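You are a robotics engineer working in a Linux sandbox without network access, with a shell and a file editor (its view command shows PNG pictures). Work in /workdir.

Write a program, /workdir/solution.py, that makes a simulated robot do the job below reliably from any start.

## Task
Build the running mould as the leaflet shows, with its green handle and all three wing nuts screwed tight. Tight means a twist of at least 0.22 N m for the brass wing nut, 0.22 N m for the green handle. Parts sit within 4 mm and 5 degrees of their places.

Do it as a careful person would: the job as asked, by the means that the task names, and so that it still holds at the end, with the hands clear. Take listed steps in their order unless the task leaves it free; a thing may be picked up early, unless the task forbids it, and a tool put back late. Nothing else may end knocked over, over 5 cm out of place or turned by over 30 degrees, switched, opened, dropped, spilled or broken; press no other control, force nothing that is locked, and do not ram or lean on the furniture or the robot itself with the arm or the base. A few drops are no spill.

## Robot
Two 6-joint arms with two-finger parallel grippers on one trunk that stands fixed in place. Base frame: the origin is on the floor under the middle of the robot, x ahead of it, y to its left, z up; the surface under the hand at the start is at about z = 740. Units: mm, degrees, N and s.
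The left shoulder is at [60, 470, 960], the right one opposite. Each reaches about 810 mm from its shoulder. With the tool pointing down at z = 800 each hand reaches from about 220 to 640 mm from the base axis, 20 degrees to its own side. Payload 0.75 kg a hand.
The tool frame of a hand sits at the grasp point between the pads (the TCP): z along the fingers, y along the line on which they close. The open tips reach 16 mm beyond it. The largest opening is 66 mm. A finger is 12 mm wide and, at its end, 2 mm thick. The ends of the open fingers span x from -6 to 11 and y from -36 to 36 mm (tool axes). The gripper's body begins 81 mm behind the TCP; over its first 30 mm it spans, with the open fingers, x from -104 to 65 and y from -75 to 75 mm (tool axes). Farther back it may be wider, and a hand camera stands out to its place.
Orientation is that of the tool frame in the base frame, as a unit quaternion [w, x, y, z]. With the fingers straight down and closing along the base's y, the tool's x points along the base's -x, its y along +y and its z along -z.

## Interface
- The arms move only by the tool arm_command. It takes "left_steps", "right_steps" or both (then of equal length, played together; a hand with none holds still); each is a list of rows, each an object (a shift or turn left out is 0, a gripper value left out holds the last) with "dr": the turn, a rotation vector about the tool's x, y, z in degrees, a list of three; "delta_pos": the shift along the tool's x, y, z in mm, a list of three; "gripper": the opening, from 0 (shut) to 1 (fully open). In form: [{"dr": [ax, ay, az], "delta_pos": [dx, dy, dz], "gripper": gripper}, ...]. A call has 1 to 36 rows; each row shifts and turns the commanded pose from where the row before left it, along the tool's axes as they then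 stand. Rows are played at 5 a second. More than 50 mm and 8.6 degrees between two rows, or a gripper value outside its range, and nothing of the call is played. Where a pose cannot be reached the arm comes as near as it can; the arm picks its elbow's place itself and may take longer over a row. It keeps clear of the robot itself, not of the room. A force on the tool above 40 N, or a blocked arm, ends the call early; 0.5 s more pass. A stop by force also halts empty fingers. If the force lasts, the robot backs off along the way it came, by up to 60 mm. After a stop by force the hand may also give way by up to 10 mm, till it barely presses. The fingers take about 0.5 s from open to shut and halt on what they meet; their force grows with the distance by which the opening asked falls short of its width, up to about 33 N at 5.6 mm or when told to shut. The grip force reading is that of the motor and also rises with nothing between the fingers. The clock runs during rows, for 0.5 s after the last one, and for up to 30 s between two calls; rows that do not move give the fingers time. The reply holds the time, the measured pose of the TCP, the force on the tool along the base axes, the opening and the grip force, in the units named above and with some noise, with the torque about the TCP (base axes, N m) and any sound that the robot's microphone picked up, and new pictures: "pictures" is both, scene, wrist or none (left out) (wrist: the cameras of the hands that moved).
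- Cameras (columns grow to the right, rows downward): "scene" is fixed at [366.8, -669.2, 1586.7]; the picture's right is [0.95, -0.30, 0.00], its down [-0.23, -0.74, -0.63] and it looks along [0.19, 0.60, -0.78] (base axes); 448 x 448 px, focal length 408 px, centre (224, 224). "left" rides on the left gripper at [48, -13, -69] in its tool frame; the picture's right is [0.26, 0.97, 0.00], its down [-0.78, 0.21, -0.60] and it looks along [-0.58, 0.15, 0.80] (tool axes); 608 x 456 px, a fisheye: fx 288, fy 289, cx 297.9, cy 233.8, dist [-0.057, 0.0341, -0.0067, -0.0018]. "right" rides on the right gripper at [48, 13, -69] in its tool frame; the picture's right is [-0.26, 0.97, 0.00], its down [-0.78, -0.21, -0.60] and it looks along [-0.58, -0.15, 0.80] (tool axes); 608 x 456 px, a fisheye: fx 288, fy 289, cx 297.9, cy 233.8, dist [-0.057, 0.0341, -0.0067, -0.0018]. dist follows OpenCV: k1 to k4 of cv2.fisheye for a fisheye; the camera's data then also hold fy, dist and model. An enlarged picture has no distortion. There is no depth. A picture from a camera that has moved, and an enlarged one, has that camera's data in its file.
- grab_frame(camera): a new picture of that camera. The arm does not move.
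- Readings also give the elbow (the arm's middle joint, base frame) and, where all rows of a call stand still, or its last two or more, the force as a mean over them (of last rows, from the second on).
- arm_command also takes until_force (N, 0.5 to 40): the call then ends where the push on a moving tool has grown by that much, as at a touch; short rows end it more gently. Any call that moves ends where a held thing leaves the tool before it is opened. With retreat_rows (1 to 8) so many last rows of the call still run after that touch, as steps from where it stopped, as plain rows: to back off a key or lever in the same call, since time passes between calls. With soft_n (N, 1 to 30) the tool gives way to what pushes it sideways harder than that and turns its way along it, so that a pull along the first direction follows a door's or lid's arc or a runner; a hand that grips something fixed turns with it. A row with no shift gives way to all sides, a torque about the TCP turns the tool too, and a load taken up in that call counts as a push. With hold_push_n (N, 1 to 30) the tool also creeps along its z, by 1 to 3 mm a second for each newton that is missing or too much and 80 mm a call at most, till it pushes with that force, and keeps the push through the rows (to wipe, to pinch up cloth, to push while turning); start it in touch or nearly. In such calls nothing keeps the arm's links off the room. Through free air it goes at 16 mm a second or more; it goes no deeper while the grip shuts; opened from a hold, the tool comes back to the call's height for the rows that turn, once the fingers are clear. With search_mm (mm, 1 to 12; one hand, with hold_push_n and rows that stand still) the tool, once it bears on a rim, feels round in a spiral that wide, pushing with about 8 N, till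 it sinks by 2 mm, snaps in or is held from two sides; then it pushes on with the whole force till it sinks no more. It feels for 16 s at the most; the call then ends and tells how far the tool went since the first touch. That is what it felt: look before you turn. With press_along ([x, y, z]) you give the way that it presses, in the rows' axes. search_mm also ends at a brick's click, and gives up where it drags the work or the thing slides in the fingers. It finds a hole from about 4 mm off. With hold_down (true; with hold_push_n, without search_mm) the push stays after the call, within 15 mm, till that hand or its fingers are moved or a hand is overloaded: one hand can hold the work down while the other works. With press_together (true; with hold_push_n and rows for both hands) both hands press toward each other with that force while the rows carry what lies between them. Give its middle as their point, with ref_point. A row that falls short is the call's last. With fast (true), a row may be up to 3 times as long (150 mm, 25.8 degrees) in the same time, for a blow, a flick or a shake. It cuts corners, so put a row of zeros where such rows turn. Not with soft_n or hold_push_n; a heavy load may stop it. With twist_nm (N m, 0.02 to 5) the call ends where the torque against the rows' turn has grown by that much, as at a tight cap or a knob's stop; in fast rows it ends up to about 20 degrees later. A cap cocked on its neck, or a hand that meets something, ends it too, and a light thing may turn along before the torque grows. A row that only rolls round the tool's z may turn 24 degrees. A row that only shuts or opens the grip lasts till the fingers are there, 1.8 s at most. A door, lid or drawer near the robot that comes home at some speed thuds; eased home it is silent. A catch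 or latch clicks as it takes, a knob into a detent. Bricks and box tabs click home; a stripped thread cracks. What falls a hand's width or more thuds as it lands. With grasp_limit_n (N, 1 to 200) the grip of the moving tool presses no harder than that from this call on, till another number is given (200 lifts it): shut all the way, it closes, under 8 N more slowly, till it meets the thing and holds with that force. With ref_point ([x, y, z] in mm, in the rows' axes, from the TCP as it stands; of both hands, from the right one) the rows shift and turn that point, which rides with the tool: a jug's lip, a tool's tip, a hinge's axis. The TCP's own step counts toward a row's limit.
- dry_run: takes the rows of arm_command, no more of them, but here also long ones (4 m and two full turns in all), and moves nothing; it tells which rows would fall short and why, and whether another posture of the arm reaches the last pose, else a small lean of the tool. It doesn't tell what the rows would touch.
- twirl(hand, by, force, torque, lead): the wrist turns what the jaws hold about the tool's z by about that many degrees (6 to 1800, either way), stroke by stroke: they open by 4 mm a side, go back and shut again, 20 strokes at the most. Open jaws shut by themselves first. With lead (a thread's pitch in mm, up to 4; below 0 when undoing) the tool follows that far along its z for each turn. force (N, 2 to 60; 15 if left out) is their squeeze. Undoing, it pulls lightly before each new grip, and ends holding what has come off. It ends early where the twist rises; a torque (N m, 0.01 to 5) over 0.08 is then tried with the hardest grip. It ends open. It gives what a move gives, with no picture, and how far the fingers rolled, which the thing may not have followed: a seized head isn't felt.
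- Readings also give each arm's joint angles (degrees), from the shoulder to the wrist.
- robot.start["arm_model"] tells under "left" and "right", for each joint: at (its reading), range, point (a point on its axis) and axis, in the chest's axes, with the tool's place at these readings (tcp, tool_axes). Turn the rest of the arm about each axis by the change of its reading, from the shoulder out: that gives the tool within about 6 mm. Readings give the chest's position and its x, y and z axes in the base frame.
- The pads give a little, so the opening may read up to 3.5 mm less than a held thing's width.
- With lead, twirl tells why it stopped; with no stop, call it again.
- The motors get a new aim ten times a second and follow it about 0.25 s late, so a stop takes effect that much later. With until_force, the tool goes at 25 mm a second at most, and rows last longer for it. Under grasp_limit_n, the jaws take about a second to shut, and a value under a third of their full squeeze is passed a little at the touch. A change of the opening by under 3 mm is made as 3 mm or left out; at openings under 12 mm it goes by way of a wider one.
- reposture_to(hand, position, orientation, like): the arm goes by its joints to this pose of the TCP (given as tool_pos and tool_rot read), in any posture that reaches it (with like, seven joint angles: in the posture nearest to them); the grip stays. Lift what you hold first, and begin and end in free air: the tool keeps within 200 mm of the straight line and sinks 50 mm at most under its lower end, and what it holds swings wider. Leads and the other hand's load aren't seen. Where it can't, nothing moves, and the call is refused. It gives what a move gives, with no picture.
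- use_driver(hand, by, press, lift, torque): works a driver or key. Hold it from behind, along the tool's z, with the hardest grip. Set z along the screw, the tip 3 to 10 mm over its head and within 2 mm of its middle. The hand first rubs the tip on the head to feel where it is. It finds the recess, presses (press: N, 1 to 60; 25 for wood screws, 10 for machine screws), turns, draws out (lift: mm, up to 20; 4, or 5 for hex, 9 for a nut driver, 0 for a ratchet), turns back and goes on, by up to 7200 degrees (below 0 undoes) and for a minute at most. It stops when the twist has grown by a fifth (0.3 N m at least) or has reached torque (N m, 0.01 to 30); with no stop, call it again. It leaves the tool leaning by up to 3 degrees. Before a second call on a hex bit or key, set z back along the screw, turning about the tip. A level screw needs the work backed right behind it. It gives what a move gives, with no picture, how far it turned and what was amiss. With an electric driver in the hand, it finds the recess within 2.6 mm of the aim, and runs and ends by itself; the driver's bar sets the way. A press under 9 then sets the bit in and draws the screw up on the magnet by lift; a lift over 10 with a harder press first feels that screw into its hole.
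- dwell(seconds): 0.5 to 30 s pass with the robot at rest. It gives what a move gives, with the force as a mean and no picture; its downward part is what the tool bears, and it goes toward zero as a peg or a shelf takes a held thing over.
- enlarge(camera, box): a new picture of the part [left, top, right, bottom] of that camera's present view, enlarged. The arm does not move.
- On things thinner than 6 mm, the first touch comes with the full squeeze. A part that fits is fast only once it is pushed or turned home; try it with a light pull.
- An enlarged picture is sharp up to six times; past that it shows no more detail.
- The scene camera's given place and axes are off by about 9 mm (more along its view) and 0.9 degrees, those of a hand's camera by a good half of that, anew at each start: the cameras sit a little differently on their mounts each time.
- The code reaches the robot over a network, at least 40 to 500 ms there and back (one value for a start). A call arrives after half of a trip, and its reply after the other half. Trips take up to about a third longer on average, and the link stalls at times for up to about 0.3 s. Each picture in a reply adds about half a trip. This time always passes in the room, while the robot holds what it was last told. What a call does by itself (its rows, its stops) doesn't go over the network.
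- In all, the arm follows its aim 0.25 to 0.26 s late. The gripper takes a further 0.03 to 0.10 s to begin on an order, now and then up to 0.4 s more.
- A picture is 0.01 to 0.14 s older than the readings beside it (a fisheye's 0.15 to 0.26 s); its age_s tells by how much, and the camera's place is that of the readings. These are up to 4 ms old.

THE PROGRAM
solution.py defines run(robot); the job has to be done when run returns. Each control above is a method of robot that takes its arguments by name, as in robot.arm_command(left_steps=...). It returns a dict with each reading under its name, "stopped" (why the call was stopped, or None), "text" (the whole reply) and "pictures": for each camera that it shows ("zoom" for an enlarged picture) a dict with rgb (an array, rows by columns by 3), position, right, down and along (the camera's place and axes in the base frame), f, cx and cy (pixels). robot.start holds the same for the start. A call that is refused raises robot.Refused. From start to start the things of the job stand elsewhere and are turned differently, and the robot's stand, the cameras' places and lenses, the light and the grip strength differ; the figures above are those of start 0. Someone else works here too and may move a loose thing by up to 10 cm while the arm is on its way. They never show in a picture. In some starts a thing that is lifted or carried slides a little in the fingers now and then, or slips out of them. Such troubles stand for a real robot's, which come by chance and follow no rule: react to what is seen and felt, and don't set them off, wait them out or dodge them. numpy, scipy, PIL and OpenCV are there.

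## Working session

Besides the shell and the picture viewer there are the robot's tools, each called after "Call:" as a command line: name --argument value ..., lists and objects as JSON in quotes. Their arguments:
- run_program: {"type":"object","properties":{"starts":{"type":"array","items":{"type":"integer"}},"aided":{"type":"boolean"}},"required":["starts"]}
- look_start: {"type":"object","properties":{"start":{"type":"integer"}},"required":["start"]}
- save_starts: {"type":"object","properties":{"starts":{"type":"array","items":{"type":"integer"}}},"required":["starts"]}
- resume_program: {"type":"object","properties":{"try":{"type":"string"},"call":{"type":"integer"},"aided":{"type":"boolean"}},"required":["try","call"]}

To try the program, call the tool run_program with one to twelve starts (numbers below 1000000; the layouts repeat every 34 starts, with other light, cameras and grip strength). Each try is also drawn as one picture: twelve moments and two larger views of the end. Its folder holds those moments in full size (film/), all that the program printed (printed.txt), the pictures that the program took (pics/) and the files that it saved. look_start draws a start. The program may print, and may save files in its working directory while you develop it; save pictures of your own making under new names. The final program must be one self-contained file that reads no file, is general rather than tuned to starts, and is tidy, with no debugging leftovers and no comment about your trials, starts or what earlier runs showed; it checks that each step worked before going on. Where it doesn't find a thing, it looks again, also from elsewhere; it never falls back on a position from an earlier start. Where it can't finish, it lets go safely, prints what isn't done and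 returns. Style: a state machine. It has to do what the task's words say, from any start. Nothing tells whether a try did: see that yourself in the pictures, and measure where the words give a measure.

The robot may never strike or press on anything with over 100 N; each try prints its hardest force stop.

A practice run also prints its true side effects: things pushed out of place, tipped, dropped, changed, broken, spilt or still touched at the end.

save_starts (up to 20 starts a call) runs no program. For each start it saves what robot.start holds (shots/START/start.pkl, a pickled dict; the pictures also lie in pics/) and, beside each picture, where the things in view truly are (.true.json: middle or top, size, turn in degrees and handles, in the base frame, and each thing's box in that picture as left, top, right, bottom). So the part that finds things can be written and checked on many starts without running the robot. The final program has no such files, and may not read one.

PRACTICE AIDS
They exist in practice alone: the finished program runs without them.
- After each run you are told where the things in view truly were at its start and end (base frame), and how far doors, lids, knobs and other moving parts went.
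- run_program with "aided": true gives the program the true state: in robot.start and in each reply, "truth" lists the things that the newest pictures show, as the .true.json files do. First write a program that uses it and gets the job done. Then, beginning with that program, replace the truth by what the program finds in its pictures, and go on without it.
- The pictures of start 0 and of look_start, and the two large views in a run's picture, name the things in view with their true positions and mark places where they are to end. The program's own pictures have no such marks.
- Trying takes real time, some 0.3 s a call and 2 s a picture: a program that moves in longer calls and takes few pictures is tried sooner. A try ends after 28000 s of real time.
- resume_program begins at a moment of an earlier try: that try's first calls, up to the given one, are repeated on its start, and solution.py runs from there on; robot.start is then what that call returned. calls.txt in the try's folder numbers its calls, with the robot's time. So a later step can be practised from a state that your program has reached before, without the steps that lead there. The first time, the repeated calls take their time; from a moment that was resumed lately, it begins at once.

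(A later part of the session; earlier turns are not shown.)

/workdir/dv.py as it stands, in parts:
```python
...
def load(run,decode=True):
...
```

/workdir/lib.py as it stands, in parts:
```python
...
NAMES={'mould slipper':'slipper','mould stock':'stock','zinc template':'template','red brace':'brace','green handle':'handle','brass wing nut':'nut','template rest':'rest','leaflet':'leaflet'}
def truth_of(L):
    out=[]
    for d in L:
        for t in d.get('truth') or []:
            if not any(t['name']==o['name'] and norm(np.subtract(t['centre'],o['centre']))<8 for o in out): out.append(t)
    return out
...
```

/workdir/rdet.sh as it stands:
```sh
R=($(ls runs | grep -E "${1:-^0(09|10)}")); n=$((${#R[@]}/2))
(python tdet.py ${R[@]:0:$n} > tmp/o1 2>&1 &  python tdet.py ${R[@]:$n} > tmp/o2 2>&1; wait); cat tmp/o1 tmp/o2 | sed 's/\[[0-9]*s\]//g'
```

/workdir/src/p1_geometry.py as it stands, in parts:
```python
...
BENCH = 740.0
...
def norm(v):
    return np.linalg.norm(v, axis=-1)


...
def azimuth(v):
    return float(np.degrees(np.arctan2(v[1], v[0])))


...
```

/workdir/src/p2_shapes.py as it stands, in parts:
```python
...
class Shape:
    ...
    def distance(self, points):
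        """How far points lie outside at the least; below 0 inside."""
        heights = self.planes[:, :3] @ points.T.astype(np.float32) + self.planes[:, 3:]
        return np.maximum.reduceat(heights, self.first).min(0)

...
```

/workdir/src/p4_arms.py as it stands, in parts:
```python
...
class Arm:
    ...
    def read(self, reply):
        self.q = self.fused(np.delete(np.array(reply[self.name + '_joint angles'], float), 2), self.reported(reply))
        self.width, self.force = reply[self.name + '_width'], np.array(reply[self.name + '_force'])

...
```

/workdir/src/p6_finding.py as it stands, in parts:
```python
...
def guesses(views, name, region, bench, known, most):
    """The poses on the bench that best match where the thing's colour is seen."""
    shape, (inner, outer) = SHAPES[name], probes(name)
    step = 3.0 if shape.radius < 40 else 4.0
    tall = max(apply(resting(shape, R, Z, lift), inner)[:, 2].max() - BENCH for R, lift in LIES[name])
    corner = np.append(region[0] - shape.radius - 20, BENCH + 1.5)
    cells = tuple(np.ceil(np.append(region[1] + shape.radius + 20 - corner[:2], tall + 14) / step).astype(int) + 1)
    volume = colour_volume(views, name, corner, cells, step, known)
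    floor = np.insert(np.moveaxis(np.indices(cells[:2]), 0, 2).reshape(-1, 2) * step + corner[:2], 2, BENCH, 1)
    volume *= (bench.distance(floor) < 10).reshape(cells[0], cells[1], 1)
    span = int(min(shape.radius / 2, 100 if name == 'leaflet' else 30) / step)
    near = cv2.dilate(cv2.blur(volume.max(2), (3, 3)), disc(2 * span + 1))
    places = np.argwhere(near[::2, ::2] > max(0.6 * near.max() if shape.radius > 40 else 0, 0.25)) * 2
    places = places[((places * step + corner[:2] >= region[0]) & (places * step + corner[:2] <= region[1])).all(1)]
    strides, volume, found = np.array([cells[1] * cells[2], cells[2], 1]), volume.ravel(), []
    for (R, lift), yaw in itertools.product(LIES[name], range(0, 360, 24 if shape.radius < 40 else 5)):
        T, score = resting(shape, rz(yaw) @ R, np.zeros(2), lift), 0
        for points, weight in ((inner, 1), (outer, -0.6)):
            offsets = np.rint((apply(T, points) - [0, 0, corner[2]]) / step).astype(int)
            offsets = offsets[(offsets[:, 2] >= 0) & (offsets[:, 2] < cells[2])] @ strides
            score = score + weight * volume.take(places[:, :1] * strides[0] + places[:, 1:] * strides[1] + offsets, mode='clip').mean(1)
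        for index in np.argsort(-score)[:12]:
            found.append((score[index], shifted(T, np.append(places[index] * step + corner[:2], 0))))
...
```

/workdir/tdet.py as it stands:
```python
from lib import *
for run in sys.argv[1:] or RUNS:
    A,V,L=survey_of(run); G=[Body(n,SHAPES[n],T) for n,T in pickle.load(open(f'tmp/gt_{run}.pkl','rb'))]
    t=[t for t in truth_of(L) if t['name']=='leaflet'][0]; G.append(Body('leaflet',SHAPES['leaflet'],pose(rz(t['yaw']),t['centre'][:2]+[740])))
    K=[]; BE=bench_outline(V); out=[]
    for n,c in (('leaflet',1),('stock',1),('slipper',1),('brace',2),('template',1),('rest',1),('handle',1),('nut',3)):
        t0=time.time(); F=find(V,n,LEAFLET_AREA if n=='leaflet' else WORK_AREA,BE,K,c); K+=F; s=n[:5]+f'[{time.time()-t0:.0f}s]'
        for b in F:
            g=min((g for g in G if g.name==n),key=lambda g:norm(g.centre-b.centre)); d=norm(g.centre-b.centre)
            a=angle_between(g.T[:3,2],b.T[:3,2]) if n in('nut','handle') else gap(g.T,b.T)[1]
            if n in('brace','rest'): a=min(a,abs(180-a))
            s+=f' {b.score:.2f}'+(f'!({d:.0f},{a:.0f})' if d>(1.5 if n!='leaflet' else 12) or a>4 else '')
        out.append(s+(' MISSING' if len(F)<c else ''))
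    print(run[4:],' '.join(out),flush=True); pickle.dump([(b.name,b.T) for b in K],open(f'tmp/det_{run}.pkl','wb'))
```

View /workdir/tmp/a.png

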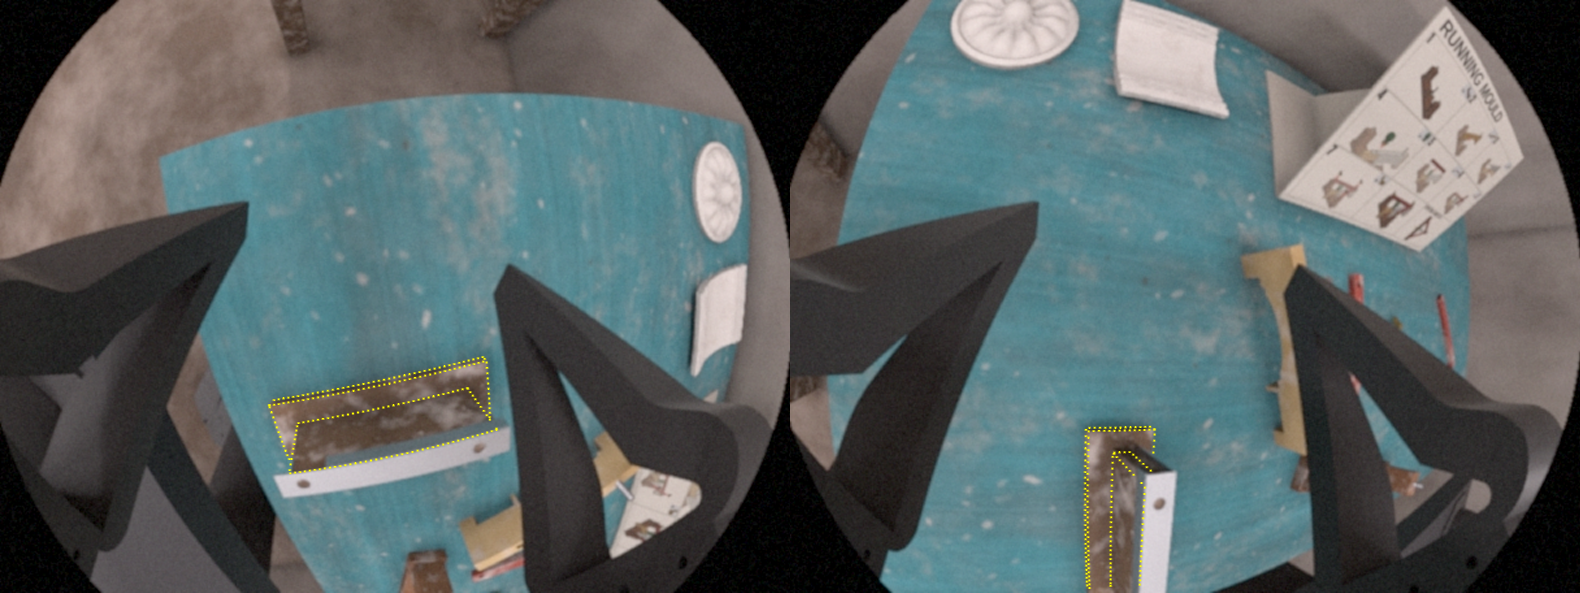

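```bash
cd /workdir; export OMP_NUM_THREADS=1 OPENBLAS_NUM_THREADS=1; python - <<'E'
s=open('src/p6_finding.py').read()
s=s.replace('''    floor = np.insert(np.moveaxis(np.indices(cells[:2]), 0, 2).reshape(-1, 2) * step + corner[:2], 2, BENCH, 1)
    volume *= (bench.distance(floor) < 10).reshape(cells[0], cells[1], 1)
''','')
s=s.replace('''    places = places[((places * step + corner[:2] >= region[0]) & (places * step + corner[:2] <= region[1])).all(1)]
''','''    spots = np.insert(places * step + corner[:2], 2, BENCH, 1)
    places = places[((spots[:, :2] >= region[0]) & (spots[:, :2] <= region[1])).all(1)
                    & (bench.distance(spots) < {'rest': -35, 'slipper': -25, 'leaflet': 100}.get(name, 0))]
''')
s=s.replace("max(0.6 * near.max() if shape.radius > 40 else 0, 0.25)","0.25")
open('src/p6_finding.py','w').write(s)
E
python tdet.py 009_start0 009_start1
```

```text
start0 leafl[3s] 0.70 stock[5s] 0.79 slipp[6s] 0.74 brace[3s] 0.85 0.84 templ[11s] 0.81 rest[6s] 0.61!(3,1) handl[6s] 0.51!(4,5) nut[4s] 0.77 0.77 0.76
start1 leafl[3s] 0.65 stock[5s] 0.75 slipp[6s] 0.67 brace[3s] 0.76 0.73 templ[12s] 0.75 rest[5s] 0.59!(4,0) handl[5s] 0.49!(2,6) nut[4s] 0.71 0.70 0.69
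```

```bash
cd /workdir; export OMP_NUM_THREADS=1 OPENBLAS_NUM_THREADS=1; python - <<'E'
from lib import *
out={}
for n in range(34):
    T=truth_of([dict(truth=json.load(open(f))['things']) for f in glob.glob(f'shots/{n}/pics/*.true.json')])
    for t in T:
        k=NAMES.get(t['name']); c=np.array(t['centre'][:2])
        if k in(None,'leaflet','rest'): continue
        r=min((c-[60,s] for s in(470,-470)),key=norm); a=(t['yaw']-azimuth(r))%180
        if norm(r)>585 or k=='template': out.setdefault(k,[]).append(f"{n}:{norm(r):.0f}/{a:.0f}"+(f"/t{t['tilt']}" if k=='template' else ''))
for k,v in out.items(): print(k,' '.join(v))
E
```

```text
slipper 0:668/167 5:590/38 6:668/12 10:636/105 12:599/57 16:599/42 18:637/29 21:659/40 25:618/104 33:603/170
template 0:427/109/t0 1:310/104/t0 2:401/123/t90 3:569/174/t79 4:500/74/t69 5:506/156/t59 6:488/118/t69 7:425/115/t69 8:527/117/t90 9:570/100/t90 10:478/26/t6 11:382/55/t69 12:459/160/t6 13:575/91/t69 14:293/95/t69 15:441/60/t69 16:381/89/t69 17:303/8/t82 18:425/50/t90 19:589/103/t180 20:491/118/t69 21:385/67/t79 22:547/150/t0 23:446/89/t69 24:359/74/t69 25:352/163/t9 26:443/106/t13 27:584/124/t69 28:437/142/t69 29:445/106/t59 30:328/77/t180 31:597/22/t69 32:399/133/t69 33:373/65/t90
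handle 0:644/158 18:627/119 19:632/144 25:617/126 28:613/75 29:635/74 30:644/120 31:721/71 32:625/10
nut 0:619/177 1:646/164 4:726/169 7:594/160 10:706/15 11:669/139 15:666/56 15:591/158 16:694/23 19:692/113 22:622/111 23:668/113 25:621/10 26:634/77 28:612/27 29:626/81 31:685/93 32:651/176
brace 1:634/44 3:653/86 4:656/108 6:638/85 7:659/84 9:711/43 9:697/161 11:649/169 13:665/53 16:689/34 20:628/105 22:666/16 23:685/101 26:631/90 30:630/28 31:628/130 32:588/118
stock 3:642/95 22:649/150 26:588/126 28:592/125
```

```bash
cd /workdir && ls && ls src runs | head -100 && wc -l src/*.py
```

```text
armfit.py
ba_free.py
design.py
dimfit.py
dims.py
dv.py
gt.py
lib.py
mont.py
pics
rdet.sh
runs
shots
solution.py
src
start0
tdet.py
tmp
runs:
001_start0
004_start0
005_start11
005_start17
005_start20
005_start3
006_start0
006_start16
007_start0
008_start0
009_start0
009_start1
010_start11
010_start13
010_start17
010_start20
010_start24
010_start27
010_start3
010_start30
010_start33
010_start5
010_start7
010_start9

src:
dev0.py
dev1.py
e2.py
e3.py
e4.py
e5.py
e6.py
e7.py
kin0.py
p1_geometry.py
p2_shapes.py
p3_vision.py
p4_arms.py
p5_motion.py
p6_finding.py
vis0.py
   39 src/dev0.py
   15 src/dev1.py
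   30 src/e2.py
   11 src/e3.py
   22 src/e4.py
   30 src/e5.py
   13 src/e6.py
    5 src/e7.py
   45 src/kin0.py
  107 src/p1_geometry.py
  186 src/p2_shapes.py
  184 src/p3_vision.py
  253 src/p4_arms.py
  185 src/p5_motion.py
  178 src/p6_finding.py
   75 src/vis0.py
 1378 total
```

```bash
cd /workdir && cat src/p1_geometry.py src/p2_shapes.py
```

```text
"""Builds the running mould of the leaflet with two soft arms and their hand cameras.

The program calibrates both arms on the bench's texture, finds the parts by fitting their
shapes to the pictures, and then runs a state machine with one state for each step of the job.
Lengths are in mm and angles in degrees; poses are 4 x 4 matrices in the base frame.
"""
import functools
import itertools

import cv2
import numpy as np
from scipy.spatial import ConvexHull
from scipy.spatial.transform import Rotation

BENCH = 740.0
X, Y, Z = np.eye(3)


# ---------------------------------------------------------------- geometry

def rx(angle):
    c, s = np.cos(np.radians(angle)), np.sin(np.radians(angle))
    return np.array([[1, 0, 0], [0, c, -s], [0, s, c]])


def ry(angle):
    c, s = np.cos(np.radians(angle)), np.sin(np.radians(angle))
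    return np.array([[c, 0, s], [0, 1, 0], [-s, 0, c]])


def rz(angle):
    c, s = np.cos(np.radians(angle)), np.sin(np.radians(angle))
    return np.array([[c, -s, 0], [s, c, 0], [0, 0, 1]])


def rmat(vector):
    return cv2.Rodrigues(np.radians(np.asarray(vector, float)))[0]


def rvec(R):
    return np.degrees(Rotation.from_matrix(R[:3, :3]).as_rotvec())


def pose(R=None, p=None):
    T = np.eye(4)
    if R is not None:
        T[:3, :3] = R
    if p is not None:
        T[:3, 3] = p
    return T


def inv(T):
    return pose(T[:3, :3].T, -T[:3, :3].T @ T[:3, 3])


def apply(T, points):
    return np.asarray(points) @ T[:3, :3].T + T[:3, 3]


def shifted(T, by):
    return pose(T[:3, :3], T[:3, 3] + by)


def turned(T, R, about):
    return pose(R @ T[:3, :3], about + R @ (T[:3, 3] - about))


def blend(A, B, share):
    turn = rmat(share * rvec(B[:3, :3] @ A[:3, :3].T))
    return pose(turn @ A[:3, :3], A[:3, 3] + share * (B[:3, 3] - A[:3, 3]))


def norm(v):
    return np.linalg.norm(v, axis=-1)


def unit(v):
    v = np.asarray(v, float)
    return v / np.maximum(norm(v)[..., None], 1e-12)


def angle_between(a, b):
    return float(np.degrees(np.arccos(np.clip(unit(a) @ unit(b), -1, 1))))


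def azimuth(v):
    return float(np.degrees(np.arctan2(v[1], v[0])))


def gap(A, B):
    """Distance and angle between two poses."""
    return float(norm(A[:3, 3] - B[:3, 3])), float(norm(rvec(A[:3, :3] @ B[:3, :3].T)))


def swing(a, b):
    """The least rotation that turns direction a into b."""
    return rmat(unit(np.cross(a, b)) * angle_between(a, b))


def frame(z, y, p):
    """The pose at p with this z axis and its y axis nearest to y."""
    z = unit(z)
    x = unit(np.cross(y, z))
    return pose(np.array([x, np.cross(z, x), z]).T, p)


# ---------------------------------------------------------------- shapes

class Shape:
    """Convex solids, for hiding and for collisions, and the edges that a camera sees of them."""

    def __init__(self):
        self.hulls, self.edges, self.lathes = [], [], []

    def solid(self, corners):
        self.hulls.append(np.asarray(corners, float))
        return self

    def line(self, points, closed=False):
        points = np.asarray(points, float)
        self.edges += list(zip(points, np.roll(points, -1, 0)))[:None if closed else -1]
        return self

    def prism(self, axis, span, outline, pieces=None, sharp=None):
        """An outline drawn out along an axis; a hollow outline needs its convex pieces."""
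        ends = [np.insert(np.array(outline, float), axis, at, 1) for at in span]
        self.line(ends[0], True).line(ends[1], True)
        self.edges += [(ends[0][i], ends[1][i]) for i in sharp or range(len(outline))]
        for piece in pieces or [outline]:
            self.solid(np.vstack([np.insert(np.array(piece, float), axis, at, 1) for at in span]))
        return self

    def box(self, x, y, z):
        return self.prism(2, z, rectangle(x, y))

    def block(self, x, y, z):
        return self.solid(list(itertools.product(x, y, z)))

    def ring(self, x, y, z, radius):
        return self.line(circle(radius, 20, z) + [x, y, 0], True)

    def lathe(self, x, y, profile, count=24):
        """A convex turned body about a vertical axis, from its (radius, height) profile."""
        self.lathes.append(np.vstack([circle(radius, count, z) for radius, z in profile]) + [x, y, 0])
        return self.solid(np.vstack([circle(radius, count // 2, z) for radius, z in profile]) + [x, y, 0])

    def stud(self, x, y, foot, top):
        return self.lathe(x, y, [(STUD, foot), (STUD, top)], 16)

    def done(self, spacing=6.0):
        planes, skin = [], []
        for corners in self.hulls:
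            hull = ConvexHull(corners)
            planes.append(np.unique(hull.equations.round(5), axis=0))
            skin.append(corners[hull.vertices])
            for i, j in {tuple(sorted(e)) for t in hull.simplices for e in itertools.combinations(t, 2)}:
                count = int(norm(corners[i] - corners[j]) / spacing) + 2
                skin.append(np.linspace(corners[i], corners[j], count)[1:-1])
        self.planes = np.vstack(planes).astype(np.float32)
        self.first = np.cumsum([0] + [len(p) for p in planes[:-1]])
        skin = np.vstack(skin)
        self.skin = skin[np.unique((skin / (0.6 * spacing)).round(), axis=0, return_index=True)[1]]
        self.corners = np.vstack(self.hulls)
        self.centre = (self.corners.min(0) + self.corners.max(0)) / 2
        self.half = self.corners.max(0) - self.centre
        self.radius = norm(self.corners - self.centre).max()
        self.edges = np.array(self.edges).reshape(-1, 2, 3)
        return self

    def distance(self, points):
        """How far points lie outside at the least; below 0 inside."""
        heights = self.planes[:, :3] @ points.T.astype(np.float32) + self.planes[:, 3:]
        return np.maximum.reduceat(heights, self.first).min(0)

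    def hides(self, eye, points, grow=-0.2):
        """Which points the shape, grown by so much, hides from the eye."""
        outside = (self.planes[:, :3] @ eye + self.planes[:, 3] - grow).astype(np.float32)[:, None]
        rate = self.planes[:, :3] @ (points - eye).T.astype(np.float32)
        rate[np.abs(rate) < 1e-6] = 1e-6
        at = -outside / rate
        enter = np.maximum.reduceat(np.where(rate < 0, at, 0), self.first)
        leave = np.minimum.reduceat(np.where(rate > 0, at, 1), self.first)
        return (np.maximum(enter, 0) < np.minimum(leave, 1)).any(0)

    def contours(self, eye):
        """The edges, with the outlines that the turned bodies show to this eye."""
        found = [self.edges]
        for points in self.lathes:
            towards = unit(points.mean(0) - eye)
            local = (points - eye) @ frame(towards, np.eye(3)[np.abs(towards).argmin()], eye)[:3, :3]
            rim = points[cv2.convexHull((local[:, :2] / local[:, 2:]).astype(np.float32), returnPoints=False)[:, 0]]
            found.append(np.stack([rim, np.roll(rim, -1, 0)], 1))
        return np.vstack(found)


def rectangle(a, b):
    return [(a[0], b[0]), (a[1], b[0]), (a[1], b[1]), (a[0], b[1])]


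def circle(radius, count, z=0.0):
    turn = np.arange(count) * 2 * np.pi / count
    return np.stack([radius * np.cos(turn), radius * np.sin(turn), np.full(count, z)], 1)


STUD = 3.7
CENTRE_STUD, STOCK_STUD = np.array([0.0, 8.0]), np.array([0.0, 140.0])
LOW_STUD, HIGH_STUD = np.array([-110.0, 0.0]), np.array([110.0, 0.0])
ARCH = [(0, 17), (1, 20.5), (4, 21.6), (7, 20.4), (9, 21.5), (11, 25.1), (15, 26.4), (18, 25.9), (27, 30.1),
        (37, 33.1), (47, 34.6), (60, 35.1)]


def arch(first, last, drop):
    half = [(along * (last - first) / 120, height - drop) for along, height in ARCH]
    return [(first + a, b) for a, b in half] + [(last - a, b) for a, b in half[-2::-1]]


def arch_pieces(curve, near, far, foot, top):
    return [rectangle((near, curve[0][0]), (foot, top)), rectangle((curve[-1][0], far), (foot, top)),
            rectangle((near, far), (curve[11][1], top)),
            [curve[2], curve[5], curve[9], (curve[9][0], top), (near, top)],
            [curve[-3], curve[-6], curve[-10], (curve[-10][0], top), (far, top)]]


def slipper_shape():
    shape = Shape().box((-130, 130), (-25, 25), (0, 17.6)).stud(*CENTRE_STUD, 17.6, 83.6)
    for side, top in ((-1, 71.8), (1, 83.8)):
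        shape.box((110 * side - 15.8, 110 * side + 15.8), (-19.8, 19.8), (17.6, top)).stud(110 * side, 0, top, top + 19)
        shape.prism(1, (-22, 22), [(9.7 * side, 17.6), (34 * side, 17.6), (22.2 * side, 39.5), (9.7 * side, 39.5)])
    return shape.done()


def stock_shape():
    curve = arch(23, 143, 0)
    outline = [(143, 0), (167, 0), (167, 70), (-54, 70), (-54, 0), (-34, 0), (-34, 18), (18, 18), (18, 0), (23, 0)]
    pieces = arch_pieces(curve, 18, 167, 0, 70) + [rectangle((-54, -34), (0, 70)), rectangle((-54, 23), (18, 70))]
    return Shape().prism(0, (-9, 9), outline + curve, pieces, range(10)).ring(0, 0, 70, 4.4).stud(0, 132, 70, 102.7).done()


def template_shape():
    curve = arch(25.5, 141, 2.2)
    outline = [(141, 2), (157, 2), (157, 70), (20, 70), (20, 2), (25.5, 2)]
    shape = Shape().prism(0, (9.5, 11.5), outline + curve, arch_pieces(curve, 20, 157, 2, 72), range(6))
    shape.box((-11.5, 11.5), (-20, 157), (70, 72)).box((-11.5, -9.5), (20, 157), (56, 70))
    for y, z in itertools.product((0, 132), (70, 72)):
        shape.ring(0, y, z, 5)
    return shape.done()


def brace_shape():
    return Shape().box((-103, 103), (-12, 12), (0, 11.6)).ring(-89, 0, 11.6, 5.1).ring(89, 0, 11.6, 5.1).done()


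def nut_shape():
    shape = Shape().lathe(0, 0, [(8, 0), (6.6, 9.1)])
    shape.ring(0, 0, 0, 8).ring(0, 0, 0, 4.4).ring(0, 0, 9.1, 6.6).ring(0, 0, 9.1, 4.4)
    wing = [(7.6, 1.2), (12.1, 2), (19.1, 9), (20.6, 15.1), (18.1, 19.2), (13, 18.7), (6.3, 9.3)]
    for side in (-1, 1):
        shape.prism(1, (-1.7, 1.7), [(side * x, z) for x, z in wing])
    return shape.done(4)


def handle_shape():
    bulb = [(9.3, 16), (13, 20), (16.5, 25), (18, 30), (17.5, 35), (14.5, 40), (9, 43), (1, 44)]
    return Shape().lathe(0, 0, [(10, 0), (10, 5), (9.3, 16)]).lathe(0, 0, bulb).ring(0, 0, 5, 10).done()


def rest_shape():
    return Shape().box((-30, 30), (-97.5, 97.5), (0, 9.5)).box((-8, 8), (-77.3, 77.3), (9.5, 82)).done()


def leaflet_shape():
    face = [(-210, -96.5, 0), (210, -96.5, 0), (210, 29, 267), (-210, 29, 267)]
    return Shape().line(face, True).solid(face + [(-210, 96.5, 0), (210, 96.5, 0)]).done(12)


@functools.cache
def hand_shape(width, whole=True):
    """A gripper opened so many mm, or only its fingers, in the tool frame."""
    shape = Shape()
    levels = [(16, (-2.3, 8.3), (0, 2)), (-35, (-21, 20), (4.3, 22)), (-55, (-29, 30), (6, 26.5)), (-74, (-21, 21), (6, 26.5))]
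    for side in (-1, 1):
        shape.solid([(x, side * (width / 2 + y), z) for z, xs, ys in levels for x in xs for y in ys])
    if whole:
        shape.block((-37, 33), (-78, 78), (-104, -74)).block((40, 68), (-32, 32), (-100, -66))
        shape.block((-117, 45), (-28, 28), (-150, -96))
    return shape.done(5)


SHAPES = dict(slipper=slipper_shape(), stock=stock_shape(), template=template_shape(), brace=brace_shape(),
              nut=nut_shape(), handle=handle_shape(), rest=rest_shape(), leaflet=leaflet_shape())
```

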